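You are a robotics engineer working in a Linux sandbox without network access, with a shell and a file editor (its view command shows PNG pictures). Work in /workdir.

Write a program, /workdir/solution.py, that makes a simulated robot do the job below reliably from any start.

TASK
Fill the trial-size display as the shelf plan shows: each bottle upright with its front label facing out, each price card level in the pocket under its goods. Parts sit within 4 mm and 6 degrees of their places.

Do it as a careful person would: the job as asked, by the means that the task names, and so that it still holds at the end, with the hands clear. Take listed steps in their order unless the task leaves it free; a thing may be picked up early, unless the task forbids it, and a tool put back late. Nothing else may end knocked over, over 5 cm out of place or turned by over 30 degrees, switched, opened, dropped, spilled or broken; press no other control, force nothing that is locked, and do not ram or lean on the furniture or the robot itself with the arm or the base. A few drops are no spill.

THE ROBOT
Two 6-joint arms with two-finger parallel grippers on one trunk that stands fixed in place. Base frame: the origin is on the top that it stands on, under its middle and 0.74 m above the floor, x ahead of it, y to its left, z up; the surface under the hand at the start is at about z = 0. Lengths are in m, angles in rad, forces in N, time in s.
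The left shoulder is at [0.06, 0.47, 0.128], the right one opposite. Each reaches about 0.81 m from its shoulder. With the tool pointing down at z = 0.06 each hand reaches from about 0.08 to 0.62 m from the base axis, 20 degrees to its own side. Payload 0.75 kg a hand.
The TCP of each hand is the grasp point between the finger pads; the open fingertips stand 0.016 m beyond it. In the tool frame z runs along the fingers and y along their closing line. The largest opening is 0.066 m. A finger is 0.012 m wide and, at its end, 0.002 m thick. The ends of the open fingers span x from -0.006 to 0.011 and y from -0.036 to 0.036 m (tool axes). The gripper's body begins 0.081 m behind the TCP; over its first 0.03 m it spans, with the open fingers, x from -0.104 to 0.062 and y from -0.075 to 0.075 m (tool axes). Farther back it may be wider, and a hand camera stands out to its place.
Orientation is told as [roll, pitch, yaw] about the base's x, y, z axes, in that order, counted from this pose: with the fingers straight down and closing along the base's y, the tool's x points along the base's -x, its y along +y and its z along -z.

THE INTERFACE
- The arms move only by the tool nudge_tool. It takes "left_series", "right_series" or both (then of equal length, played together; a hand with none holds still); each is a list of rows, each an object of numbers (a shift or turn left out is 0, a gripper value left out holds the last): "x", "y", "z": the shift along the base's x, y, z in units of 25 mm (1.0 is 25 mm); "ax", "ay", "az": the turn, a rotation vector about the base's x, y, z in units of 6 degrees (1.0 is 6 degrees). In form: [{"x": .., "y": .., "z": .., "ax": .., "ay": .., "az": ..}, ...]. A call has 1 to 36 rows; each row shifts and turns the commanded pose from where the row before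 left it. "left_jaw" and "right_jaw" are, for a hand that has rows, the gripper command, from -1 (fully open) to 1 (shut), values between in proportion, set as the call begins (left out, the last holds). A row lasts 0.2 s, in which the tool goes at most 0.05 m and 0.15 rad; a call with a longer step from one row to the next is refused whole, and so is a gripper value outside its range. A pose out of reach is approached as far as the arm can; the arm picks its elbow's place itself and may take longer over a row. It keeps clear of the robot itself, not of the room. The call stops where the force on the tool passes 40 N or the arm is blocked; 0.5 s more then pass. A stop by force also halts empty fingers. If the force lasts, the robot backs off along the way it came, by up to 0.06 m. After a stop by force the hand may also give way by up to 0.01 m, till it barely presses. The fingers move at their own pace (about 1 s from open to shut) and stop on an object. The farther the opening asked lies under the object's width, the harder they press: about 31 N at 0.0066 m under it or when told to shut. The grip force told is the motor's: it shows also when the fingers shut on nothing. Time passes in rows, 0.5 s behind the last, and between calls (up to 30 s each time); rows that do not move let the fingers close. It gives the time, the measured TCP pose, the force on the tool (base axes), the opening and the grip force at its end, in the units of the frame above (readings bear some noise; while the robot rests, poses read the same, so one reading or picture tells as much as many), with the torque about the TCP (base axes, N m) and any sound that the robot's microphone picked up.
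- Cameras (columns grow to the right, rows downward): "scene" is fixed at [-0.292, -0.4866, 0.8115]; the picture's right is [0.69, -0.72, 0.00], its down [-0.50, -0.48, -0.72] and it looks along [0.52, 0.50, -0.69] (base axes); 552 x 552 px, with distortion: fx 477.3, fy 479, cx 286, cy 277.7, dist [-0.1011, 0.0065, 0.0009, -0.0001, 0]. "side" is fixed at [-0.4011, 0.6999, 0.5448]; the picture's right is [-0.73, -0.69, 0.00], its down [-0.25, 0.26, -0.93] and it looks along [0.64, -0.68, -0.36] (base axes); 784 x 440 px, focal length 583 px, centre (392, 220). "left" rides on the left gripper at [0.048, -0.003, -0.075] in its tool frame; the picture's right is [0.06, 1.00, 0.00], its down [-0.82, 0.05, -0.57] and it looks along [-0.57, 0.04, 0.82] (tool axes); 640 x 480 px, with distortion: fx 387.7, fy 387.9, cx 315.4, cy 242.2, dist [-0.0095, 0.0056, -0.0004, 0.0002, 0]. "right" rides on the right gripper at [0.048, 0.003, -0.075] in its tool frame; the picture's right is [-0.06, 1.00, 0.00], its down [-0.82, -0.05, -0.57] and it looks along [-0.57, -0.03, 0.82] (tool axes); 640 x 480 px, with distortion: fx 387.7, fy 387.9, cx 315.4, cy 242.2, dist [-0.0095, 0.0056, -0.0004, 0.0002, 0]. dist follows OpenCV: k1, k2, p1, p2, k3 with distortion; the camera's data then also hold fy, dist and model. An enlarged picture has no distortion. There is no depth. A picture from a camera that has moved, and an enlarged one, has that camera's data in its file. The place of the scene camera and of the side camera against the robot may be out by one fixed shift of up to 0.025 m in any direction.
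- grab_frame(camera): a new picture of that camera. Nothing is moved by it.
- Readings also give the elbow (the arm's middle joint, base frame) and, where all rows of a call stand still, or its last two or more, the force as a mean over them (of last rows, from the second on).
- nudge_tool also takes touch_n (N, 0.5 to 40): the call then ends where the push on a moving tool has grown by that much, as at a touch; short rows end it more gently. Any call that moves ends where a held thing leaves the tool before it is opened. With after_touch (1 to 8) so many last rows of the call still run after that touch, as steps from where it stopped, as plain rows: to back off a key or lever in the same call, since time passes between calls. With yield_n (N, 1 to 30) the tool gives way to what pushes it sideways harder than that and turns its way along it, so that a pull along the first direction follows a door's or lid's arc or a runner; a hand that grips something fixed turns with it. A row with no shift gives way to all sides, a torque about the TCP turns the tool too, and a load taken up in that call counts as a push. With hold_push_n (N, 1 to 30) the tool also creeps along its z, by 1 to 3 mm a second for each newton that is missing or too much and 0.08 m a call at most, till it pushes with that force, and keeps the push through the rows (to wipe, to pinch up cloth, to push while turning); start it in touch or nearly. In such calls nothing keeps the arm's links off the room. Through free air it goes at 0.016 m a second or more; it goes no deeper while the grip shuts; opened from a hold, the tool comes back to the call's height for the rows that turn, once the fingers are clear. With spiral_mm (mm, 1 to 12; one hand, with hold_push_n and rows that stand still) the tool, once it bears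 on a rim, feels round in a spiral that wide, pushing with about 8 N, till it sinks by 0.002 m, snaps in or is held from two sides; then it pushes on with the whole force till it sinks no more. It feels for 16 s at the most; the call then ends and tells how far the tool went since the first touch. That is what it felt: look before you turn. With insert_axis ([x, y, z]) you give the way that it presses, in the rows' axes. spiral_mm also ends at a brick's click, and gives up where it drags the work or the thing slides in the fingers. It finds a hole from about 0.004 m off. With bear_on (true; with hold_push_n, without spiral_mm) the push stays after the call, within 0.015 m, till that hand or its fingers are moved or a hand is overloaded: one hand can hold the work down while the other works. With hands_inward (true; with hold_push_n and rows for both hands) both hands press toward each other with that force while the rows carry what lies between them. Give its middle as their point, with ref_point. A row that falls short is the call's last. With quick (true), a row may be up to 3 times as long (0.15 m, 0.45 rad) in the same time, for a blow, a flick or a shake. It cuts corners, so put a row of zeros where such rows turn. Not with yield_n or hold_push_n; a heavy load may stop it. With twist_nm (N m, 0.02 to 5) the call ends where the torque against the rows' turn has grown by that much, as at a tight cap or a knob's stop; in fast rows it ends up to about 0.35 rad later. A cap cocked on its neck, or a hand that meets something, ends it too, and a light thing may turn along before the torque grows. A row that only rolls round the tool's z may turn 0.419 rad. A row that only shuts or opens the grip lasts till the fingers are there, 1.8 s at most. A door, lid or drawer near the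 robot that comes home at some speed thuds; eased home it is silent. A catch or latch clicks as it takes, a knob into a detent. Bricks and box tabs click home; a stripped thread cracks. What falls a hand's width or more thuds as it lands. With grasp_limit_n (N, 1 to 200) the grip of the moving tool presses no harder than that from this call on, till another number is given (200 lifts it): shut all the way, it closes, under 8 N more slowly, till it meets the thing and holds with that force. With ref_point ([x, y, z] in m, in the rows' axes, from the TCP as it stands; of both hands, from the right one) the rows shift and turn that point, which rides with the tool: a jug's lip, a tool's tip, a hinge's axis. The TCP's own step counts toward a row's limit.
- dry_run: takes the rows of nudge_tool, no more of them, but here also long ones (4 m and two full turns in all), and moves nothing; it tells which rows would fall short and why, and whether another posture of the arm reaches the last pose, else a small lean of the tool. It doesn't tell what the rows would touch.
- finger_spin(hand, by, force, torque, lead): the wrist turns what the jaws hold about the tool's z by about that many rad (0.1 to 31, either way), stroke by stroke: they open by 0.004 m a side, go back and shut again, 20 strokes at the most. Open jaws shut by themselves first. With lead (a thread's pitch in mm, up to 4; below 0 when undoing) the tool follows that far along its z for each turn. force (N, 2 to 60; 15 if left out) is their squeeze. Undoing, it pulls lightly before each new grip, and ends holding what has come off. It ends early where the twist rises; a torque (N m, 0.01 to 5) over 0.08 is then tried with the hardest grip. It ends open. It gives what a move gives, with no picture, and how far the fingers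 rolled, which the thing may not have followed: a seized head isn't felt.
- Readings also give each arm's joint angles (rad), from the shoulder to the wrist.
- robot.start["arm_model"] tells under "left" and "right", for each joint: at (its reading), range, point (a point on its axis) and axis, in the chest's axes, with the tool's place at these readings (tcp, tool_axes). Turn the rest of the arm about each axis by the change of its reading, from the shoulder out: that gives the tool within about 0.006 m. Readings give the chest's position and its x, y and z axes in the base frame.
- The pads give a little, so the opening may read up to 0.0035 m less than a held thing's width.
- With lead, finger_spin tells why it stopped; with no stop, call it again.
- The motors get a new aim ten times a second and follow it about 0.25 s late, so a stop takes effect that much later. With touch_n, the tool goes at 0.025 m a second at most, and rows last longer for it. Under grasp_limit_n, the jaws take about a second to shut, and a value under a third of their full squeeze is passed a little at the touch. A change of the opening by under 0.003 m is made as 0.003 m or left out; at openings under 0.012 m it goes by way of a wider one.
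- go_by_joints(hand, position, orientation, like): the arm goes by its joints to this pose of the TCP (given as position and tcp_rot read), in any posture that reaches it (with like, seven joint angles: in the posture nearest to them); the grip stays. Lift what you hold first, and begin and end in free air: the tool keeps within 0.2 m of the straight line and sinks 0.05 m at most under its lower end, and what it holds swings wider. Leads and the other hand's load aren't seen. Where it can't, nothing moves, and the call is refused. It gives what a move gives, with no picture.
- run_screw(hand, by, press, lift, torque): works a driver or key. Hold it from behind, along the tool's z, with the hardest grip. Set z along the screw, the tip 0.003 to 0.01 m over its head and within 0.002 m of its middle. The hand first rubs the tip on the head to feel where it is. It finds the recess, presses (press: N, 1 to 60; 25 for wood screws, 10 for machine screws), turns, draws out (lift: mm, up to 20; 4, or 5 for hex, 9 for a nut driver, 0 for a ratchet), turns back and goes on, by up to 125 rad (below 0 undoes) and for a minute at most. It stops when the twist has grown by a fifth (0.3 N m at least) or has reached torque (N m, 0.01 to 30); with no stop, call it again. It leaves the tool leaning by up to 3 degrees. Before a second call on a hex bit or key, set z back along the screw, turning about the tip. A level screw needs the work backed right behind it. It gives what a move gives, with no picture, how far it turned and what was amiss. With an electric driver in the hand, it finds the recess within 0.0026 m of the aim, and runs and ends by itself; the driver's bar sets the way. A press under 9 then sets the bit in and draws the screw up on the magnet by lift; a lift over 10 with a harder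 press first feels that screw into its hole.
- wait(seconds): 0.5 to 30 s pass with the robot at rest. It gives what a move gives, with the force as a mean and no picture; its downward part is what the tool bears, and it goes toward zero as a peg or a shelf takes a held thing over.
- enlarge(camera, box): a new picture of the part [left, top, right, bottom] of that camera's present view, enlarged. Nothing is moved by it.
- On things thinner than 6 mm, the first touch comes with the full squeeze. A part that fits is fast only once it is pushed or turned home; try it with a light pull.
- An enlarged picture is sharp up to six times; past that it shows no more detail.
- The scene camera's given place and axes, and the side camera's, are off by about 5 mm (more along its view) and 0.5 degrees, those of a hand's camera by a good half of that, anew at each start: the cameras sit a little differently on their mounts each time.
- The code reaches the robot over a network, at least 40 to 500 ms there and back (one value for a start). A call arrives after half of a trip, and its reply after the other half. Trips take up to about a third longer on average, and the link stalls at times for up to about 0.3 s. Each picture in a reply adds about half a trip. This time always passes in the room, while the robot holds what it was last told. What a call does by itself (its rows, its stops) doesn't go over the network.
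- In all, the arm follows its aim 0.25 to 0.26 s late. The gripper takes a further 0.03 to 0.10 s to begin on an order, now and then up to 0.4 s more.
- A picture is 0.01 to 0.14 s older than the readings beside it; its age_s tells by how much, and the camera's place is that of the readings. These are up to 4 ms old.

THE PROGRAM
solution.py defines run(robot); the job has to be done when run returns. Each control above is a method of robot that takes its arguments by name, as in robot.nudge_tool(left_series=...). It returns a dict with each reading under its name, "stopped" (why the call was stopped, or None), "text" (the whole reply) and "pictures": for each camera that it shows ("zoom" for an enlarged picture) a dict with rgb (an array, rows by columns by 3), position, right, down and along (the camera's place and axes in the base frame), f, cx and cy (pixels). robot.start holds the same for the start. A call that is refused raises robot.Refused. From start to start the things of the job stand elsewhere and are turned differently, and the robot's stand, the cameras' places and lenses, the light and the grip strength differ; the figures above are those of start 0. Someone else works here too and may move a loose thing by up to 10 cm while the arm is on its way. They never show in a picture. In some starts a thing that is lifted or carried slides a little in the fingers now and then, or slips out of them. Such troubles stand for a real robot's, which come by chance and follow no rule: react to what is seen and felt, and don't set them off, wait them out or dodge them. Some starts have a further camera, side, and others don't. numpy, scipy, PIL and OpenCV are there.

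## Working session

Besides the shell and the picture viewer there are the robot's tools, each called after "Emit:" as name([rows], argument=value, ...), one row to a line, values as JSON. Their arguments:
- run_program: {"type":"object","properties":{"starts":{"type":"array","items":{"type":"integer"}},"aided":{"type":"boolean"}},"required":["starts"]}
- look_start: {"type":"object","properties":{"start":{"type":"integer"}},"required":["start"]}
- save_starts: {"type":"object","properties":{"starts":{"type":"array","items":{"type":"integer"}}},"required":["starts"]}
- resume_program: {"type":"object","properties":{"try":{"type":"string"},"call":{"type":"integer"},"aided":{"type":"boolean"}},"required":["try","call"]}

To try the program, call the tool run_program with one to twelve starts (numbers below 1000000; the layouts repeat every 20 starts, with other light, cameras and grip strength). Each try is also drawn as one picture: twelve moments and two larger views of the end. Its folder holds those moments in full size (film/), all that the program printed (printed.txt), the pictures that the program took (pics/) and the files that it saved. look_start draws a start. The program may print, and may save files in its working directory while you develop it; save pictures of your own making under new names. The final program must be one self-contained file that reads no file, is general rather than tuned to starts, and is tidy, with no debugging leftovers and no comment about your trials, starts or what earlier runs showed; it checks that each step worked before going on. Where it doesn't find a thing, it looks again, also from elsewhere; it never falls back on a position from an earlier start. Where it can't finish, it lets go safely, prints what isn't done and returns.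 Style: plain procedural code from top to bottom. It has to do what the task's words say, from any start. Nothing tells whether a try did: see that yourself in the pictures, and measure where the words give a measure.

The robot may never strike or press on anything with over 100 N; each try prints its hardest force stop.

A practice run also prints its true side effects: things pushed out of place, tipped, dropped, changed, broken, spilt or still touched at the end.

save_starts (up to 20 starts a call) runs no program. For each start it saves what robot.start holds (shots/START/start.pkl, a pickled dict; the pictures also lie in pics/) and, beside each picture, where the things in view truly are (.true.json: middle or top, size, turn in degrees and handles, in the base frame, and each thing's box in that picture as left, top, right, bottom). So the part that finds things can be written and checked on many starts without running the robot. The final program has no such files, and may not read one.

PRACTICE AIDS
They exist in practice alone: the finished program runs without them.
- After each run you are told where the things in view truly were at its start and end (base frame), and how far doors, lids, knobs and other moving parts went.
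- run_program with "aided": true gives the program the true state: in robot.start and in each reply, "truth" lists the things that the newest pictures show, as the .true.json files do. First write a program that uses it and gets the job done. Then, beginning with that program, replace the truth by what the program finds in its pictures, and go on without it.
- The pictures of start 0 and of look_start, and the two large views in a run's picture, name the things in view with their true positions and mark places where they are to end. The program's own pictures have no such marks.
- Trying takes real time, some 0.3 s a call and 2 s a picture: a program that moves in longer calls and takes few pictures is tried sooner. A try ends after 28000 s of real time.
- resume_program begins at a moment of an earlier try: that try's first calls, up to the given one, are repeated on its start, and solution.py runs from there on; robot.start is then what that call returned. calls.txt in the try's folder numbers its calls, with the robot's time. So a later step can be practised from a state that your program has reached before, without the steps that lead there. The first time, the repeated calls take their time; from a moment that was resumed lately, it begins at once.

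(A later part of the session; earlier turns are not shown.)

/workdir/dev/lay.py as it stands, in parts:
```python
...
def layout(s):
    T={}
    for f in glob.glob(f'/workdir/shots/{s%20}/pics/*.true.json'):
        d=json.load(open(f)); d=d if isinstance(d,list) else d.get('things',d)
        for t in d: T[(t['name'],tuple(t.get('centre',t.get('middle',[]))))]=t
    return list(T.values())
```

```bash
cd /workdir && cat src/c_arms.py src/d_vision.py
```

```text
# ---------------------------------------------------------------- the arms

SHOULDERS = {'left': np.array([.06, .47, .128]), 'right': np.array([.06, -.47, .128])}
UPPER_ARM, FOREARM, HAND = np.array([.06, 0, .3]), .3, .2
JOINT_RANGES = np.array([(-2.9, 2.9), (-1.7, 1.15), (.4, 2.95), (-2.7, 2.7), (.35, 2.1), (-2.85, 2.85)])
FINGERS_DOWN = np.diag([-1., 1, -1])
FLANGE = np.array([[0, 0, 1.], [0, 1, 0], [-1, 0, 0]])
OPEN = .066
# What is calibrated for each arm, by its likely size: the joints' offsets, their give under the arm's
# weight, the place of the arm's foot, and the camera's pose on the hand.
LIKELY_ERRORS = np.r_[[.04] * 6, [.02] * 3, [.015, .015, .002], [.5 * MM] * 3, [.3 * DEG] * 3]


def elbow_and_wrist(name, q):
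    upper = about(2, q[..., 0]) @ about(1, q[..., 1])
    fore = upper @ about(1, q[..., 2] - np.pi / 2)
    elbow = SHOULDERS[name] + upper @ UPPER_ARM
    return elbow, elbow + FOREARM * fore[..., 0], fore


def tool_for(name, q):
    _, wrist, fore = elbow_and_wrist(name, q)
    axes = fore @ about(0, q[..., 3]) @ about(1, q[..., 4]) @ about(0, q[..., 5]) @ FLANGE
    return pose(wrist + HAND * axes[..., 2], axes)


def joints_for(name, T):
    x, y, z = np.moveaxis(T[..., :3, 3] - HAND * T[..., :3, 2] - SHOULDERS[name], -1, 0)
    upper, bend, span = length(UPPER_ARM), np.arctan2(UPPER_ARM[0], UPPER_ARM[2]), np.sqrt(x * x + y * y + z * z)
    waist = np.arctan2(y, x)
    shoulder = np.arctan2(np.hypot(x, y), z) - bend - np.arccos(np.clip((upper ** 2 + span ** 2 - FOREARM ** 2) / (2 * upper * span), -1, 1))
    elbow = np.pi + bend - np.arccos(np.clip((upper ** 2 + FOREARM ** 2 - span ** 2) / (2 * upper * FOREARM), -1, 1))
    M = about(1, np.pi / 2 - shoulder - elbow) @ about(2, -waist) @ T[..., :3, :3] @ FLANGE.T
    return np.stack([waist, shoulder, elbow, np.arctan2(M[..., 1, 0], -M[..., 2, 0]),
                     np.arccos(np.clip(M[..., 0, 0], -1, 1)), np.arctan2(M[..., 0, 1], M[..., 0, 2])], -1)


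def joint_errors(q, errors):
    """How far the joints truly stand from their readings."""
    upper, fore = np.sin(q[..., 1] + .2), np.sin(q[..., 1] + q[..., 2])
    hand = np.sin(q[..., 1] + q[..., 2]) * np.cos(q[..., 4]) * np.cos(q[..., 3]) + np.cos(q[..., 1] + q[..., 2]) * np.sin(q[..., 4])
    levers = np.stack([upper + .6 * fore + .2 * hand, fore + .35 * hand, hand], -1)
    return errors[..., :6] + (levers * errors[..., 6:9]) @ np.eye(6)[[1, 2, 4]]


def true_tool(arm, q, errors=None):
    errors = arm.errors if errors is None else errors
    return pose(errors[..., 9:12]) @ tool_for(arm.name, q + joint_errors(q, errors))


def true_camera(arm, q, errors=None):
    errors = arm.errors if errors is None else errors
    return true_tool(arm, q, errors) @ nudged(arm.mount, errors[..., 12:])


def readings_for(arm, T):
    """The joint readings at which the tool truly has the pose T."""
    q = joints_for(arm.name, pose(-arm.errors[9:12]) @ T)
    return q - joint_errors(q - arm.errors[:6], arm.errors)


def read_tool(reply, name):
    return pose(reply[name + '_position'], Rotation.from_euler('xyz', reply[name + '_tcp_rot']).as_matrix() @ FINGERS_DOWN)


def make_arm(start, name):
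    T, gap = read_tool(start, name), start[name + '_finger_gap']
    q = joints_for(name, T)
    return Record(name=name, side=1 if name == 'left' else -1, q=q, aim=T, gap=gap, slack=np.zeros(6), held=None,
                  mount=inverse(T) @ make_view(start['pictures'][name]).T, errors=np.zeros(len(LIKELY_ERRORS)), sightings=[])


def calibrate(arm):
    """Fit the arm's errors to all the camera poses that were measured against the display so far."""
    readings, seen, covariances = map(np.array, zip(*arm.sightings))
    trials = np.vstack([0 * LIKELY_ERRORS, np.diag(LIKELY_ERRORS) / 100])
    weights = np.linalg.inv(covariances + spread(1, 1, .25, .25))
    for _ in range(4):
        told = true_camera(arm, np.repeat(readings, len(trials), 0), np.tile(arm.errors + trials, (len(seen), 1)))
        misses = offset(np.repeat(seen, len(trials), 0), told).reshape(len(seen), -1, 6)
        J, miss = (misses[:, :1] - misses[:, 1:]) * 100, misses[:, 0]
        pulls = J @ weights / (1 + np.einsum('ki,kij,kj->k', miss, weights, miss) / 40)[:, None, None]
        H = np.einsum('kai,kbi->ab', pulls, J) + np.eye(len(LIKELY_ERRORS))
        arm.errors = arm.errors + LIKELY_ERRORS * np.linalg.solve(H, np.einsum('kai,ki->a', pulls, miss) - arm.errors / LIKELY_ERRORS)


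# ---------------------------------------------------------------- pictures

def project(view, points):
    local = (points - view.T[:3, 3]) @ view.T[:3, :3]
    return local[..., :2] / np.maximum(local[..., 2:], 1e-3) * view.focal + view.centre


def sample(image, pixels):
    pixels = pixels.astype(np.float32)
    return cv2.remap(image, pixels[..., 0], pixels[..., 1], cv2.INTER_LINEAR)


def make_view(picture):
    rgb = np.ascontiguousarray(picture['rgb'])
    focal, centre = np.array([picture['f'], picture.get('fy', picture['f'])]), np.array([picture['cx'], picture['cy']])
    free = np.ones(rgb.shape[:2], np.uint8)
    if picture.get('dist') is not None:
        K = np.array([[focal[0], 0, centre[0]], [0, focal[1], centre[1]], [0, 0, 1]])
        rgb, free = [cv2.undistort(image, K, np.array(picture['dist'], float)) for image in (rgb, free)]
    axes = Rotation.from_matrix(np.array([picture['right'], picture['down'], picture['along']], float).T).as_matrix()
    roots = cv2.GaussianBlur(np.sqrt(rgb.astype(np.float32)), (0, 0), .7)
    return Record(rgb=rgb, focal=focal, centre=centre, T=pose(picture['position'], axes), balls=np.zeros((0, 4)),
                  free=cv2.erode(free, np.ones((7, 7), np.uint8), borderValue=0),
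                  slopes=[cv2.Sobel(roots, -1, *order) / 8 for order in ((1, 0), (0, 1))])


def box_set(things):
    """All boxes of these things: the way into each box's frame, and its two corners."""
    frames = [inverse(thing.T) for thing in things for _ in thing.model.boxes]
    return np.reshape(frames, (-1, 4, 4)), np.reshape([box for thing in things for box in thing.model.boxes], (-1, 2, 3))


def behind_boxes(eye, points, boxes, grow=-.2 * MM):
    frames, corners = boxes
    starts = apply(frames, points)
    rays = apply(frames, eye[None]) - starts + 1e-9
    a, b = (corners[:, :1] - grow - starts) / rays, (corners[:, 1:] + grow - starts) / rays
    enter, leave = np.minimum(a, b).max(-1), np.maximum(a, b).min(-1)
    return ((leave > np.maximum(enter, 0)) & (enter < 1)).any(0)


def in_sight(view, points, boxes):
    eye = view.T[:3, 3]
    pixels = np.clip(project(view, points), 0, np.array(view.free.shape[::-1]) - 1).astype(int)
    seen = (view.free[pixels[:, 1], pixels[:, 0]] > 0) & ((points - eye) @ view.T[:3, 2] > .03)
    rays, balls = points[seen] - eye, view.balls[:, :3] - eye
    depths = unit(rays) @ balls.T
    shaded = (length(balls) ** 2 - depths ** 2 < view.balls[:, 3] ** 2) & (depths > 0) & (depths < length(rays)[:, None])
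    seen[seen] = ~shaded.any(1) & ~behind_boxes(eye, points[seen], boxes)
    return seen


def bottle_outline(model, eye):
    """The edge points of a bottle that show from eye, all in the bottle's own frame."""
    front = ((eye - model.middles) * model.normals).sum(-1)
    edges = [model.edges]
    for axis in (0, 1):
        onward = np.roll(front, -1, axis)
        ring, angle = np.nonzero(front * onward < 0)
        share = (front / (front - onward + 1e-12))[ring, angle, None]
        normals = unit(model.normals[ring, angle] * (1 - share) + np.roll(model.normals, -1, axis)[ring, angle] * share)
        points = model.mesh[ring + 1, angle] if axis == 0 else (
            model.middles[ring, angle] * (1 - share) + np.roll(model.middles, -1, 1)[ring, angle] * share)
        along = unit(np.cross(normals, eye - points))
        real = ring < len(front) - 1 if axis == 0 else abs(normals[:, 2]) < .99
        cap = (points[:, 2] >= model.collar - 1e-5)
        edges += [edge_points(points[part], along[part], -normals[part], channel)
                  for part, channel in ((real & cap, 'any'), (real & ~cap, model.colour))]
    edges = np.vstack(edges)
    edges = edges[np.unique(np.round(edges[:, :3] / (2.5 * MM)) @ [1, 100, 10000], return_index=True)[1]]
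    steps = edges[:, None, :3] + unit(eye - edges[:, :3])[:, None] * np.geomspace(2 * MM, .14, 22)[:, None]
    depth, width, shift, squareness = section_at(model.sections, steps[..., 2])
    level = (abs(steps[..., 0] / depth) ** squareness + abs((steps[..., 1] - shift) / width) ** squareness) ** (1 / squareness)
    return edges[~((level < .97) & (steps[..., 2] > 0) & (steps[..., 2] < model.sections[-1, 0])).any(1)]


def edges_in_sight(thing, view, others):
    """The thing's edge points that this view should show, in the base frame."""
    model, eye = thing.model, apply(inverse(thing.T), view.T[None, :3, 3])[0]
    edges = bottle_outline(model, eye) if hasattr(model, 'mesh') else model.edges
    rays = unit(eye - edges[:, :3])
    keep = (length(edges[:, 12:15]) == 0) | ((edges[:, 12:15] * rays).sum(1) > .12)
    if edges[:, 15].any():
        own = box_set([Record(T=pose(), model=model)])
        beyond = edges[:, :3] + .4 * MM * edges[:, 6:9]
        beyond -= rays * np.clip(beyond[:, 2:] / np.maximum(rays[:, 2:], 1e-3), 0, 1)
        keep &= ~behind_boxes(eye, edges[:, :3], own) & ~((edges[:, 15] > 0) & behind_boxes(eye, beyond, own, 0))
    edges = edges[keep].copy()
    edges[:, :3] = apply(thing.T, edges[:, :3])
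    edges[:, 3:9] = (edges[:, 3:9].reshape(-1, 3) @ thing.T[:3, :3].T).reshape(-1, 6)
    return edges[in_sight(view, edges[:, :3], box_set([other for other in others if other is not thing]))]


def across_edges(view, edges):
    """For each edge point its pixel, and the picture's directions along and across the edge."""
    pixels = project(view, edges[:, :3])
    along = unit(project(view, edges[:, :3] + MM * edges[:, 3:6]) - pixels)
    across = along[:, ::-1] * [1, -1]
    side = ((project(view, edges[:, :3] + MM * edges[:, 6:9]) - pixels) * across).sum(1)
    return pixels, along, across * np.sign(side)[:, None]


def candidates(view, edges, width):
    """Where, across each edge point, the picture has an edge of the right kind, and how clear that is."""
    pixels, along, across = across_edges(view, edges)
    widths = np.maximum(width * view.focal[0] / ((edges[:, :3] - view.T[:3, 3]) @ view.T[:3, 2]), .9)
    reach = int(np.clip(4.4 * np.median(widths), 8, 50))
    steps = np.outer(np.maximum(3.3 * widths, 4), np.linspace(-1, 1, 2 * reach + 1))
    probes = pixels[:, None] + steps[..., None] * across[:, None]
    slope = sum(sample(view.slopes[k], probes + side * along[:, None]) * across[:, k, None, None]
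                for k in (0, 1) for side in (-2, 0, 2)) / 3
    channel = edges[:, None, 9:12]
    slope = np.where(length(channel) > 0, np.maximum((slope * channel).sum(-1), 0), length(slope) * .6)
    before, here, after = slope[:, :-2], slope[:, 1:-1], slope[:, 2:]
    peak = (here > before) & (here >= after) & (sample(view.free, probes[:, 1:-1]) > 0)
    places = steps[:, 1:-1] + (steps[:, 1:2] - steps[:, :1]) * peak * (after - before) / (2 * (2 * here - before - after) + 1e-9)
    clear = peak * here ** 2 / (here ** 2 + .3 ** 2) * (here / (slope.max(1, keepdims=True) + 1e-9)) ** .5
    best = np.argsort(-clear, 1)[:, :6]
    return Record(pixels=pixels, across=across, widths=widths[:, None], places=np.take_along_axis(places, best, 1),
                  clear=np.take_along_axis(clear, best, 1))


def fit(things, views, loose, widths, others):
    """Shift and turn the loose things and views until the things' edges meet those in the pictures.

    loose holds (item, expected pose, covariance); widths tells, round by round, how many mm an edge may be off.
    Each loose item gets its covariance, each thing its support in each view: (points in sight, points met).
    """
    slots = {id(item): slice(6 * k, 6 * k + 6) for k, (item, _, _) in enumerate(loose)}
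    for width in widths:
        pairs = []
        for thing in things:
            thing.support = np.zeros((len(views), 2))
            for k, view in enumerate(views):
                edges = edges_in_sight(thing, view, others)
                if len(edges) > 5:
                    pairs.append((thing, k, apply(inverse(thing.T), edges[:, :3]), candidates(view, edges, width * MM)))
        for _ in range(6):
            H, g = np.zeros((6 * len(loose),) * 2), np.zeros(6 * len(loose))
            for item, expected, covariance in loose:
                H[slots[id(item)], slots[id(item)]] = np.linalg.inv(covariance)
                g[slots[id(item)]] = np.linalg.solve(covariance, -offset(item.T, expected))
            for thing, k, local, found in pairs:
                view, points = views[k], apply(thing.T, local)
                pixels = project(view, points)
                misses = found.places - ((pixels - found.pixels) * found.across).sum(1, keepdims=True)
                likely = found.clear * np.exp(-.5 * (misses / found.widths) ** 2)
                weights = .3 * likely.sum(1) / (likely.sum(1) + .3) / found.widths[:, 0] ** 2
                pull = found.across * view.focal
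                pull = np.column_stack([pull, -(found.across * (pixels - view.centre)).sum(1)]) @ view.T[:3, :3].T
                pull /= ((points - view.T[:3, 3]) @ view.T[:3, 2])[:, None]
                J = np.zeros((len(points), len(g)))
                for item, sign in ((thing, 1), (view, -1)):
                    if id(item) in slots:
                        J[:, slots[id(item)]] = sign * np.hstack([pull, np.cross(points - item.T[:3, 3], pull)])
                H += J.T @ (J * weights[:, None])
                g += J.T @ (weights * (likely * misses).sum(1) / (likely.sum(1) + 1e-9))
                thing.support[k] = len(points), likely.max(1).sum()
            step = 1.3 * np.linalg.solve(H, g)
            for item, _, _ in loose:
                item.T = nudged(item.T, step[slots[id(item)]])
    for item, _, _ in loose:
        item.covariance = np.linalg.inv(H)[slots[id(item)], slots[id(item)]]


def quality(thing):
    """The share of the thing's edge points that the last fit found in the pictures."""
    return thing.support[:, 1].sum() / (thing.support[:, 0].sum() + 10)


def ramp(value, low, high):
    return np.clip((value - low) / (high - low), 0, 1)


def colour_maps(view):
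    """For each of COLOURS, how well every other pixel of the picture suits it (-1 to 1): sharp, and smeared."""
    if not hasattr(view, 'maps'):
        roots = np.sqrt(cv2.pyrDown(view.rgb).astype(np.float32) + 2)
        free = view.free[::2, ::2] > 0
        lowest = roots.min(-1)
        roots /= np.median(roots[free & (lowest >= np.percentile(lowest[free], 65))], 0)
        light = roots.mean(-1)
        chroma = (roots @ np.array([2 / 2.45, -1 / 2.45 + 1j / 1.41, -1 / 2.45 - 1j / 1.41], np.complex64)) / light
        grey = ramp(abs(chroma), .17, .11)
        share = {'dark': grey * ramp(light, .6, .45), 'slate': grey * ramp(light, .82, .7), 'pale': grey * ramp(light, .62, .76)}
        for colour, hue, width, least in (('pink', -30, 14, .07), ('amber', 38, 8, .15), ('teal', -172, 12, .09),
                                          ('yellow', 66, 9, .18), ('green', 95, 25, .05), ('wood', 25, 12, .07), ('red', 8, 14, .15)):
            share[colour] = np.exp(-.5 * (np.angle(chroma * np.exp(-1j * hue * DEG), deg=True) / width) ** 2) * ramp(abs(chroma), least, 2 * least)
        sharp = np.array([share[c] - .5 if c == 'pale' else 1.3 * share[c] - .3 - .5 * share['pale'] for c in COLOURS], np.float32) * free
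        view.maps = [sharp, np.array([cv2.GaussianBlur(layer, (0, 0), view.focal[0] / 110) for layer in sharp])]
    return view.maps


def look_up(layers, which, points, view):
    """The values of half-size layers at points given in the camera's frame."""
    depth = np.maximum(points[..., 2], 1e-3)
    x, y = [np.clip((points[..., k] / depth * view.focal[k] + view.centre[k]) / 2 + .5, 0, layers.shape[2 - k] - 1).astype(int)
            for k in (0, 1)]
    return layers[which, y, x]


def colour_judge(spot_rows, views):
    """A function that tells for poses how well the pictures have these spots' colours at their places."""
    def judge(poses, rough):
        rows = spot_rows[::len(spot_rows) // 40 + 1] if len(poses) > 1000 else spot_rows
        total, count = np.zeros(len(poses)), np.zeros(len(poses))
        for view in views:
            local = (inverse(view.T) @ poses).astype(np.float32)
            points = apply(local, rows[:, :3].astype(np.float32))
            normals = rows[:, 3:6].astype(np.float32) @ np.swapaxes(local[:, :3, :3], 1, 2)
            values = look_up(colour_maps(view)[rough], rows[:, 6].astype(int), points, view)
            weights = ramp(-np.einsum('psk,psk->ps', points, normals) / (abs(points[..., 2]) + 1e-3), .1, .4) * (values != 0)
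            total, count = total + (values * weights).sum(1), count + weights.sum(1)
        return total / (count + .25 * len(rows))
    return judge


def edge_judge(thing, view):
    """A function that tells for poses near the thing's own how well its light and dark edges meet the picture's."""
    wide = Record(**{**vars(view), 'free': np.ones((3000, 3000), np.uint8), 'centre': view.centre + 1200})
    edges = edges_in_sight(thing, wide, [])[::3]
    across = across_edges(view, edges)[2]
    directions = np.round(np.arctan2(across[:, 1], across[:, 0]) / (np.pi / 8)).astype(int) % 16
    points = apply(inverse(thing.T), edges[:, :3]).astype(np.float32)
    gx, gy = [slope[..., :2].mean(-1) for slope in view.slopes]
    layers = []
    for angle in np.arange(16) * np.pi / 8:
        slope = np.maximum(gx * np.cos(angle) + gy * np.sin(angle) - 2 * abs(gy * np.cos(angle) - gx * np.sin(angle)), 0)
        layers.append(cv2.pyrDown((slope ** 2 / (slope ** 2 + .25 ** 2) * view.free).astype(np.float32)))
    blur = view.focal[0] / 390
    layers = [np.array([cv2.GaussianBlur(layer, (0, 0), width) - cv2.GaussianBlur(layer, (0, 0), 5 * blur) for layer in layers])
              for width in (.7 * blur, 1.8 * blur)]
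    return lambda poses, rough: look_up(layers[rough], directions, apply((inverse(view.T) @ poses).astype(np.float32), points), view).sum(1)


def climb(judge, poses, scatter):
    """Improve on these poses by ever smaller random steps; gives the best pose and its score."""
    for scale in (1, .8, .6, .4, .3, .2, .12):
        tries = poses[rng.integers(len(poses), size=260)]
        poses = np.vstack([poses, nudged(tries, rng.normal(size=(len(tries), 6)) * np.sqrt(np.diag(scatter)) * scale)])
        scores = judge(poses, scale > .5)
        poses = poses[np.argsort(-scores)[:8]]
    return poses[0], scores.max()


def search(judge, seeds, count, apart, scatter):
    """Climb from up to count of the best seeds that lie at least so far apart; gives (pose, score), best first."""
    scores = np.concatenate([judge(part, True) for part in np.array_split(seeds, len(seeds) // 4000 + 1)])
    seeds, found = seeds[np.argsort(-scores)[:1500]], []
    while len(seeds) and len(found) < count:
        middles = apply(seeds, .05 * UP[None])[:, 0]
        near = length(middles - middles[0]) < apart
        found.append(climb(judge, seeds[near][:12], scatter))
        seeds = seeds[~near]
    return sorted(found, key=lambda item: -item[1])


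def standing(x, y, yaw, z=(0,)):
    places = grid(x, y, z, yaw)
    return pose(places[:, :3], about(2, places[:, 3]))


def finger_corners(gap, side):
    return np.array([(x, side * (gap / 2 / MM + y), z) for z, xs, ys in ((17, (-2.5, 10.5), (-1, 3.5)), (-62, (-15, 30), (-1, 23)))
                     for x in xs for y in ys]) * MM


def mask_fingers(view, arm):
    on_hand = Record(T=arm.mount, focal=view.focal, centre=view.centre)
    for side in (-1, 1):
        pixels = np.clip(project(on_hand, finger_corners(view.gap, side)), -20000, 20000).astype(np.int32)
        cv2.fillConvexPoly(view.free, cv2.convexHull(pixels), 0)


def find_mount(arm, views):
    """Find how the camera truly sits on the hand, from the open fingers in its pictures."""
    brightest = np.max([view.rgb for view in views], 0)
    right, down, along = arm.mount[:3, :3].T
    view = make_view(dict(rgb=brightest, f=views[0].focal[0], fy=views[0].focal[1], cx=views[0].centre[0], cy=views[0].centre[1],
                          position=arm.mount[:3, 3], right=right, down=down, along=along))
    fingers = Record(model=fingers_model(), T=pose())
    fit([fingers], [view], [(view, arm.mount, spread(2, 2.5, .3, .3))], [4, 2.5, 1.5, .8, .4, .2], [])
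    if quality(fingers) > .4:
        arm.mount = view.T


def search_camera(view, display, others):
    """Find the camera's pose against the display when it is only roughly known; gives the fit's quality."""
    told, steps = view.T, np.arange(-.072, .073, .008)
    seeds = display.T @ standing(steps, steps, np.arange(-8, 9, 2) * DEG, np.arange(-.03, .031, .015))
    best = Record(score=-1)
    for found, _ in search(edge_judge(display, view), seeds, 6, .015, spread(5, 7, 2, 1.5)):
        view.T = guess = display.T @ inverse(found) @ told
        fit([display], [view], [(view, guess, spread(25, 25, 3, 3))], [3, 2, 1.3, .8], others)
        score = display.support[0, 1] / (display.support[0, 0] + 200)
        if score > best.score:
            best = Record(score=score, T=view.T, covariance=view.covariance)
    view.T, view.covariance = best.T, best.covariance
    return best.score
```

```bash
cd /workdir && cat dev/lib.py dev/lay.py dev/t2.py dev/t3.py dev/base.py dev/sheet.py dev/crop.py; ls runs
```

```text
import glob,pickle,sys
for _f in sorted(glob.glob('/workdir/src/?_*.py')): exec(compile(open(_f).read(),_f,'exec'))
np.set_printoptions(linewidth=200,suppress=True,precision=2)
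from sheet import sheet
def kind_of(name): return [k for k in BOTTLES if k in name][0]
def truth_pose(t):
    return pose(np.array(t['centre'])-[0,0,t['size'][2]/2],about(2,(t['yaw']+90)*DEG))
def old_views(run):
    out=[]
    for d in pickle.load(open(run+'/log.pkl','rb')):
        if 'im' in d:
            v=make_view(dict(list(d['pictures'].values())[0],rgb=cv2.imread(f"{run}/im{d['im']:03d}.png")[...,::-1])); v.d=d; v.n=d['im']; v.name=d['cam']; v.T0=v.T.copy(); out.append(v)
    return out
def draw(v,things,others=None,k=2,box=None,gamma=.7):
    im=cv2.resize((255*(v.rgb[...,::-1]/255.)**gamma).astype(np.uint8),None,fx=k,fy=k,interpolation=cv2.INTER_CUBIC); U=[]
    for t in things:
        e=edges_in_sight(t,v,things if others is None else others)
        if not len(e): continue
        f=candidates(v,e,.7*MM); ok=(f.clear*np.exp(-.5*(f.places/f.widths)**2)).max(1); U.append(f.pixels)
        for u,o in zip(f.pixels,ok): cv2.circle(im,tuple(int(a) for a in ((u+.5)*k-.5)*16),20,(0,255,0) if o>.4 else (0,0,255),-1,cv2.LINE_AA,4)
    if box and U:
        U=np.vstack(U)*k; c=(U.min(0)+U.max(0))/2; r=max((U.max(0)-U.min(0)).max()/2*1.15,60)
        im=cv2.getRectSubPix(im,(int(2*r),int(2*r)),tuple(map(float,c)))
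    return im
PAL=np.array([(160,60,220),(0,140,230),(140,130,0),(0,0,0),(255,255,255),(0,255,255),(110,90,80),(0,160,0),(40,70,120),(0,0,220)],np.uint8)
def classes(v):
    m=colour_maps(v)[0].copy(); m[4]*=1.2; m[6]*=.8; m[8]*=.9; im=PAL[m.argmax(0)]; im[m.max(0)<.25]=(170,170,170); return im
import json,glob,numpy as np,pickle
def layout(s):
    T={}
    for f in glob.glob(f'/workdir/shots/{s%20}/pics/*.true.json'):
        d=json.load(open(f)); d=d if isinstance(d,list) else d.get('things',d)
        for t in d: T[(t['name'],tuple(t.get('centre',t.get('middle',[]))))]=t
    return list(T.values())
from lib import *
from lay import layout
import time
D=display_model()
def load_hand(run,s):
    start=pickle.load(open(f'../shots/{s%20}/start.pkl','rb')); arms={h:make_arm(start,h) for h in SHOULDERS}
    V=[v for v in old_views(run) if v.name in arms and v.d['box'] is None]
    for v in V:
        r=v.d['reading']; T=read_tool(r,v.name); v.q=joints_for(v.name,T); v.gap=r[v.name+'_finger_gap']; arms[v.name].mount=inverse(T)@v.T
    for h,a in arms.items():
        vs=[v for v in V if v.name==h]
        if vs:
            m0=a.mount; find_mount(a,vs[:4]); print(h,offset(a.mount,m0)*1e3)
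        for v in vs: mask_fingers(v,a); v.T=true_camera(a,v.q)
    return arms,V
if __name__=='__main__':
  ims=[]
  for s in (0,1):
    arms,V=load_hand(f'../runs/008_start{s}',s); disp=Record(model=D,T=pose())
    for v in V:
        t0=time.time(); told=v.T; q=search_camera(v,disp,[]); P=told@inverse(v.T)
        print(v.n,round(q,2),disp.support,offset(P,pose())*[1e3,1e3,1e3,57,57,57],round(time.time()-t0,1)); ims.append(draw(v,[disp],k=1)); ims[-1][v.free==0]//=2
  sheet(ims,4,470)
from t2 import *
for s in (0,1):
    arms,V=load_hand(f'../runs/008_start{s}',s); disp=Record(model=D,T=pose())
    F=[v for v in old_views(f'../runs/008_start{s}') if v.name in('scene','side')]
    disp.T=search(colour_judge(D.spots,V+F),standing(np.arange(.15,.6,.02),np.arange(-.4,.4,.02),np.arange(-30,31,6)*DEG),3,.06,spread(12,0,0,3))[0][0]
    for v in V+F:
        t0=time.time(); told=v.T; q=search_camera(v,disp,[]); P=told@inverse(v.T)@disp.T
        print(v.n,round(q,2),offset(P,pose())*[1e3,1e3,1e3,57,57,57],round(time.time()-t0,1))
        if v.name in arms and q>.4: arms[v.name].sightings.append((v.q,inverse(disp.T)@v.T,v.covariance))
    calibrate(list(arms.values()),disp,True); print(disp.T[:3,3]*1e3,heading(disp.T)/DEG)
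    for a in arms.values():
        print(a.errors*1e3)
        for q,seen,c in a.sightings: print('  ',offset(disp.T@seen,true_camera(a,q))*[1e3,1e3,1e3,57,57,57],np.sqrt(np.diag(c))*[1e3,1e3,1e3,57,57,57])
import numpy as np, pickle, time, cv2
from scipy.spatial.transform import Rotation as Rot
R0=np.diag([-1.,1,-1])
def rv(v): return Rot.from_rotvec(v).as_matrix()
def lg(R): return Rot.from_matrix(R).as_rotvec()
def Rz(a): return rv([0,0,a])
def Ry(a): return rv([0,a,0])
def tool(az,pitch,flip=False,spin=0.):
    "fingers lean by pitch toward azimuth az"
    return Rz(az)@Ry(-pitch)@Rz(spin+(np.pi if flip else 0))@R0
def rpose(r,h): return np.array(r[h+'_position']),Rot.from_euler('xyz',r[h+'_tcp_rot']).as_matrix()@R0
SH={'left':np.array([.06,.47,.128]),'right':np.array([.06,-.47,.128])}
LOG=[]
class W: pass
def keep(r,**k):
    d={a:b for a,b in r.items() if a not in('text','pictures','arm_model')}
    d['pictures']={c:{a:b for a,b in p.items() if a!='rgb'} for c,p in r['pictures'].items()}
    d.update(k); LOG.append(d)
def rows(p0,Ra,p1,Rb,step=.04,turn=.13):
    w=lg(Rb@Ra.T); d=p1-p0
    n=int(max(1,np.ceil(np.linalg.norm(d)/step),np.ceil(np.linalg.norm(w)/turn)))
    d=d/n/.025; w=np.degrees(w)/n/6
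    return [dict(x=d[0],y=d[1],z=d[2],ax=w[0],ay=w[1],az=w[2])]*n
def init(robot):
    W.robot=robot; W.r=robot.start; W.cmd={h:rpose(W.r,h) for h in SH}; keep(W.r); W.n=0
def go(h,p,R,step=.04,**k):
    p=np.array(p,float); rs=[{a:float(b) for a,b in x.items()} for x in rows(*W.cmd[h],p,R,step)]
    while rs:
        W.r=W.robot.nudge_tool(**{h+'_series':rs[:34]+[{}]},**k); rs=rs[34:]
    W.cmd[h]=(p,R); a,b=rpose(W.r,h); keep(W.r,hand=h,cmd=(p,R))
    if 0: print(h,np.round(p,3),'err mm',np.round((a-p)*1e3,1),'deg',np.round(np.degrees(lg(b@R.T)),1),W.r['stopped'],W.r[h+'_contact_force'])
def snap(c,box=None,tag=''):
    r=W.robot.grab_frame(camera=c) if box is None else W.robot.enlarge(camera=c,box=box)
    p=list(r['pictures'].values())[0]; W.n+=1
    cv2.imwrite(f'im{W.n:03d}.png',p['rgb'][...,::-1]); keep(r,im=W.n,cam=c,box=box,tag=tag,reading={a:b for a,b in W.r.items() if a not in('text','pictures','truth')})
    return p
def done(): pickle.dump(LOG,open('log.pkl','wb'))
import cv2,sys,numpy as np
def sheet(files,cols,w,out='/workdir/v/a.png'):
    ims=[]
    for f in files:
        i=cv2.imread(f) if isinstance(f,str) else f
        i=cv2.resize(i,(w,int(w*i.shape[0]/i.shape[1])),interpolation=cv2.INTER_AREA)
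        if isinstance(f,str): cv2.putText(i,f.split('/')[-1][:-4],(4,16),0,.55,(0,255,255),1)
        ims.append(i)
    h=max(i.shape[0] for i in ims); ims=[np.pad(i,((0,h-i.shape[0]),(0,0),(0,0))) for i in ims]
    while len(ims)%cols: ims.append(ims[0]*0)
    cv2.imwrite(out,np.vstack([np.hstack(ims[k:k+cols]) for k in range(0,len(ims),cols)]))
if __name__=='__main__': sheet(sys.argv[3:],int(sys.argv[1]),int(sys.argv[2]))
import cv2,numpy as np
def crop(f,x,y,w,h,k,gain=1.6,step=10):
    i=cv2.imread(f) if isinstance(f,str) else f
    i=cv2.resize(i[y:y+h,x:x+w],None,fx=k,fy=k,interpolation=cv2.INTER_CUBIC)
    i=(255*(i/255.)**(1/gain)).astype(np.uint8)
    for a in range(-(-x//step)*step,x+w,step):
        u=int((a-x+.5)*k); cv2.line(i,(u,0),(u,8),(0,255,255)); 
        if a%(2*step)==0: cv2.putText(i,str(a),(u-12,20),0,.4,(0,0,255))
        for b in range(-(-y//step)*step,y+h,step): cv2.circle(i,(u,int((b-y+.5)*k)),1,(0,0,255),-1)
    for b in range(-(-y//step)*step,y+h,step):
        u=int((b-y+.5)*k)
        if b%(2*step)==0: cv2.putText(i,str(b),(2,u+4),0,.4,(0,0,255))
    return i
002_start5
003_start0
004_start1
005_start9
006_start2
006_start26
006_start4
007_start10
007_start18
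007_start6
007_start8
008_start0
008_start1
```

View /workdir/start0/pics/000_scene.png

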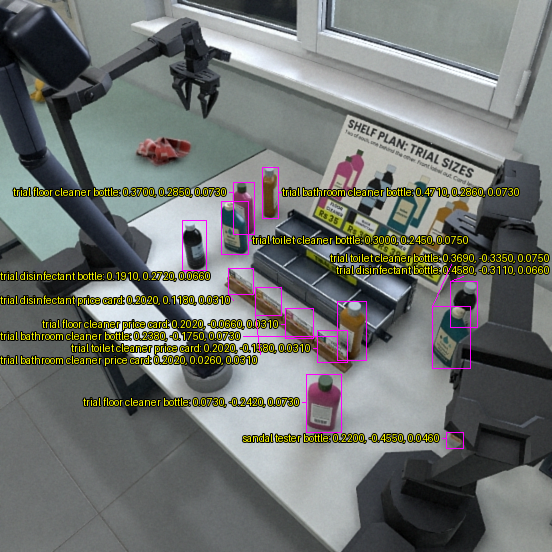

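```bash
cd /workdir && cat solution.py; ls runs/008_start0 runs/004_start1 runs/005_start9 | head -150; python3 dev/sheet.py 4 480 runs/008_start0/im00[1-9].png runs/008_start0/im01[0-2].png
```

```text
import numpy as np, pickle, time, cv2
from scipy.spatial.transform import Rotation as Rot
R0=np.diag([-1.,1,-1])
def rv(v): return Rot.from_rotvec(v).as_matrix()
def lg(R): return Rot.from_matrix(R).as_rotvec()
def Rz(a): return rv([0,0,a])
def Ry(a): return rv([0,a,0])
def tool(az,pitch,flip=False,spin=0.):
    "fingers lean by pitch toward azimuth az"
    return Rz(az)@Ry(-pitch)@Rz(spin+(np.pi if flip else 0))@R0
def rpose(r,h): return np.array(r[h+'_position']),Rot.from_euler('xyz',r[h+'_tcp_rot']).as_matrix()@R0
SH={'left':np.array([.06,.47,.128]),'right':np.array([.06,-.47,.128])}
LOG=[]
class W: pass
def keep(r,**k):
    d={a:b for a,b in r.items() if a not in('text','pictures','arm_model')}
    d['pictures']={c:{a:b for a,b in p.items() if a!='rgb'} for c,p in r['pictures'].items()}
    d.update(k); LOG.append(d)
def rows(p0,Ra,p1,Rb,step=.04,turn=.13):
    w=lg(Rb@Ra.T); d=p1-p0
    n=int(max(1,np.ceil(np.linalg.norm(d)/step),np.ceil(np.linalg.norm(w)/turn)))
    d=d/n/.025; w=np.degrees(w)/n/6
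    return [dict(x=d[0],y=d[1],z=d[2],ax=w[0],ay=w[1],az=w[2])]*n
def init(robot):
    W.robot=robot; W.r=robot.start; W.cmd={h:rpose(W.r,h) for h in SH}; keep(W.r); W.n=0
def go(h,p,R,step=.04,**k):
    p=np.array(p,float); rs=[{a:float(b) for a,b in x.items()} for x in rows(*W.cmd[h],p,R,step)]
    while rs:
        W.r=W.robot.nudge_tool(**{h+'_series':rs[:34]+[{}]},**k); rs=rs[34:]
    W.cmd[h]=(p,R); a,b=rpose(W.r,h); keep(W.r,hand=h,cmd=(p,R))
    if 0: print(h,np.round(p,3),'err mm',np.round((a-p)*1e3,1),'deg',np.round(np.degrees(lg(b@R.T)),1),W.r['stopped'],W.r[h+'_contact_force'])
def snap(c,box=None,tag=''):
    r=W.robot.grab_frame(camera=c) if box is None else W.robot.enlarge(camera=c,box=box)
    p=list(r['pictures'].values())[0]; W.n+=1
    cv2.imwrite(f'im{W.n:03d}.png',p['rgb'][...,::-1]); keep(r,im=W.n,cam=c,box=box,tag=tag,reading={a:b for a,b in W.r.items() if a not in('text','pictures','truth')})
    return p
def done(): pickle.dump(LOG,open('log.pkl','wb'))
def err(h):
    a,b=rpose(W.r,h); p,R=W.cmd[h]
    return f"t={W.r['time']:.1f} {np.round((a-p)*1e3,1)} {np.round(np.degrees(lg(b@R.T)),1)} F={W.r[h+'_contact_force']}"
def run(robot):
    init(robot)
    for h,s in (('left',1),('right',-1)): go(h,(.2,s*.42,.32),tool(-s*.6,0))
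    for h,s in (('left',1),('right',-1)):
        for x,y,z,az,pi in ((.14,.2,.34,-.3,-.15),(.38,.5,.32,-1.75,.15),(.14,.5,.33,-1.1,.15)):
            go(h,(x,s*y,z),tool(s*az,pi)); snap(h)
    snap('scene')
    if 'side' in robot.start['pictures']: snap('side')
    if robot.start['left_position'][0] in (.3962,.3009):
        h='left'; p=np.array([.35,.08,.25]); R=tool(-.9,.5)
        go(h,p,R); print('arrive',err(h))
        for k in range(5): W.r=robot.nudge_tool(left_series=[{}]); print('still',err(h))
        W.r=robot.wait(seconds=3); print('wait',err(h))
        for d in [(0,0,2),(0,0,2),(0,0,2),(0,0,-2),(0,0,-2),(0,0,-2),(0,0,-10),(2,0,0),(2,0,0),(-2,0,0),(-2,0,0),(0,2,0),(0,2,0),(0,-2,0),(0,-2,0),(0,0,20)]:
            p=p+np.array(d)/1e3; a=rpose(W.r,h)[0]; go(h,p,R); print(d,np.round((rpose(W.r,h)[0]-a)*1e3,1),err(h))
    done()
runs/004_start1:
calls.txt
film
film.png
im001.png
im002.png
im003.png
im004.png
im005.png
im006.png
im007.png
im008.png
im009.png
im010.png
im011.png
im012.png
im013.png
im014.png
im015.png
im016.png
im017.png
im018.png
im019.png
im020.png
im021.png
im022.png
im023.png
im024.png
im025.png
im026.png
im027.png
im028.png
im029.png
im030.png
im031.png
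im032.png
im033.png
im034.png
im035.png
im036.png
im037.png
im038.png
im039.png
im040.png
log.pkl
pics
printed.txt
solution.py

runs/005_start9:
calls.txt
film
film.png
im001.png
im002.png
im003.png
im004.png
im005.png
im006.png
im007.png
im008.png
im009.png
im010.png
im011.png
im012.png
im013.png
im014.png
im015.png
im016.png
im017.png
im018.png
im019.png
log.pkl
pics
printed.txt
solution.py

runs/008_start0:
calls.txt
film
film.png
im001.png
im002.png
im003.png
im004.png
im005.png
im006.png
im007.png
im008.png
log.pkl
pics
printed.txt
solution.py[ WARN:0@0.073] global loadsave.cpp:275 findDecoder imread_('runs/008_start0/im01[0-2].png'): can't open/read file: check file path/integrity
Traceback (most recent call last):
  File "/workdir/dev/sheet.py", line 12, in <module>
    if __name__=='__main__': sheet(sys.argv[3:],int(sys.argv[1]),int(sys.argv[2]))
                             ~~~~~^^^^^^^^^^^^^^^^^^^^^^^^^^^^^^^^^^^^^^^^^^^^^^^^
  File "/workdir/dev/sheet.py", line 6, in sheet
    i=cv2.resize(i,(w,int(w*i.shape[0]/i.shape[1])),interpolation=cv2.INTER_AREA)
                            ^^^^^^^
AttributeError: 'NoneType' object has no attribute 'shape'
```

View /workdir/v/a.png

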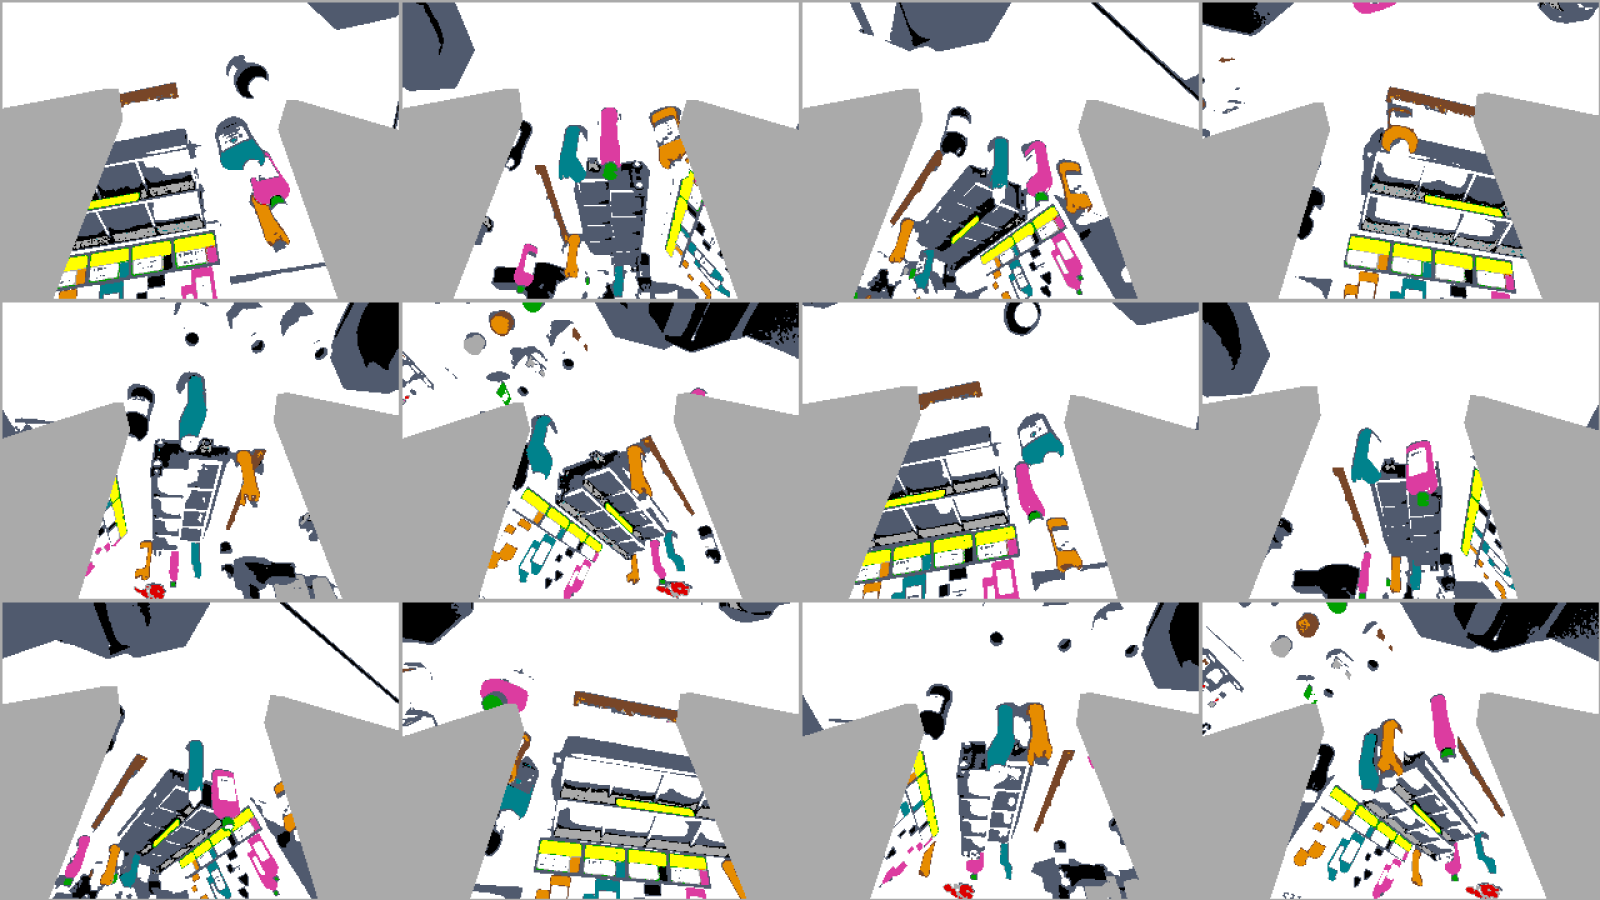

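```bash
cd /workdir && python3 dev/sheet.py 3 600 runs/008_start1/im00[1-8].png && python3 - <<'E'
import sys; sys.path.insert(0,'dev')
from lay import layout
import numpy as np
for s in range(20):
    L=layout(s); out=[]
    seen=set()
    for t in L:
        if 'bottle' in t['name'] and 'trial' in t['name']:
            c=t['centre']; k=(round(c[0],2),round(c[1],2))
            if k in seen: continue
            seen.add(k); out.append((c[1]>0,c[0],f"{t['name'].split()[1][0]}({c[0]*1e3:.0f},{c[1]*1e3:.0f},{t['yaw']+90:.0f}{'L' if t['tilt']>20 else ''})"))
    cards=[t for t in L if 'card' in t['name']]
    y0=[t['centre'][1]-.138 for t in cards if 'disinf' in t['name']]
    print(s,round(y0[0],3) if y0 else None,' '.join(o[2] for o in sorted(out)))
E
```

```text
0 -0.02 f(73,-242,209) b(238,-175,182) t(369,-335,-17) d(458,-311,267) d(191,272,102) t(300,245,16) f(370,285,184) b(471,286,-62)
1 -0.02 f(192,-292,-11) b(298,-293,177) t(360,-278,-21) d(472,-315,-75) d(108,243,107) t(294,242,22) f(394,211,112) b(551,260,-9)
2 0.03 f(118,-145,21) b(210,-196,168) t(369,-256,134) d(525,-259,-68) d(122,198,161) t(280,309,-6) f(384,300,17) b(466,288,-6)
3 0.08 f(210,-209,33) b(246,-114,164) t(368,-222,-44) d(498,-204,264) d(78,223,158) t(283,340,-5) f(386,381,231) b(471,371,-67)
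4 -0.02 f(119,-234,5) b(206,-265,193) t(385,-275,-71) d(490,-324,-81) d(103,201,162) t(285,304,32) f(375,241,264) b(542,262,-61)
5 0.13 f(266,-212,22) b(322,-110,84) t(391,-91,-19) d(481,-186,269) d(224,352,108L) t(285,387,-1) f(382,424,-23) b(471,420,76)
6 -0.02 f(140,-246,49) b(290,-321,187) t(385,-262,-43) d(433,-352,-43) d(162,273,-19) t(300,212,-12) f(388,293,142) b(421,210,-28)
7 0.08 f(166,-202,8) b(244,-193,173) t(374,-206,-56) d(459,-224,255) d(251,220,132) t(284,368,9) f(361,336,194) b(486,391,-64)
8 0.08 f(195,-219,34) b(276,-232,185) t(365,-191,-19) d(515,-199,-38) d(235,371,113) t(309,336,20) f(385,378,152) b(569,343,-33)
9 0.08 f(153,-223,108) b(306,-199,204) t(367,-165,4) d(499,-220,-73) d(214,391,196) t(302,413,170) f(372,355,162) b(529,373,-24)
10 0.08 f(190,-169,148) b(285,-192,188) t(363,-159,174) d(457,-250,151) d(159,329,149) t(294,376,-30) f(402,398,183) b(475,348,-63)
11 0.08 f(202,-206,100) b(294,-218,175) t(373,-210,-14) d(485,-206,266) d(252,302,264) t(308,388,16) f(373,388,185) b(499,389,-31)
12 0.08 f(94,-131,61) b(248,-87,194) t(357,-236,-10) d(529,-190,-68) d(128,221,-37) t(296,336,-5) f(368,311,149) b(448,381,-49)
13 0.08 f(123,-158,74) b(278,-209,153) t(376,-190,221) d(468,-197,270) d(124,305,96) t(287,355,166) f(399,349,158) b(547,357,-48)
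14 0.08 f(190,-210,59) b(294,-202,134) t(382,-198,173) d(467,-217,266) d(110,232,188) t(316,405,23) f(384,349,173) b(470,355,-15)
15 0.08 f(227,-185,28) b(295,-228,184) t(376,-228,-30) d(510,-223,196) t(300,342,35) d(309,424,-82) f(389,366,159) b(477,372,-62)
16 -0.02 f(127,-253,49) b(256,-305,135) t(369,-278,-46) d(522,-294,-66) d(109,161,132) t(295,231,123) f(380,245,165) b(502,280,-46)
17 0.18 f(145,-8,31) b(278,-41,193) t(370,-131,-16) d(541,-87,187) d(230,439,241L) t(307,452,190) f(389,417,-36) b(499,476,-46)
18 0.08 f(103,-191,100) b(258,-120,174) t(379,-217,-56) d(468,-210,212) d(90,305,138) t(287,396,7) f(358,388,180) b(537,341,-56)
19 0.08 f(92,-112,56) b(180,-158,200) t(366,-207,-18) d(470,-202,-41) d(99,236,169) t(296,329,123) f(384,361,165) b(458,349,-28)
```

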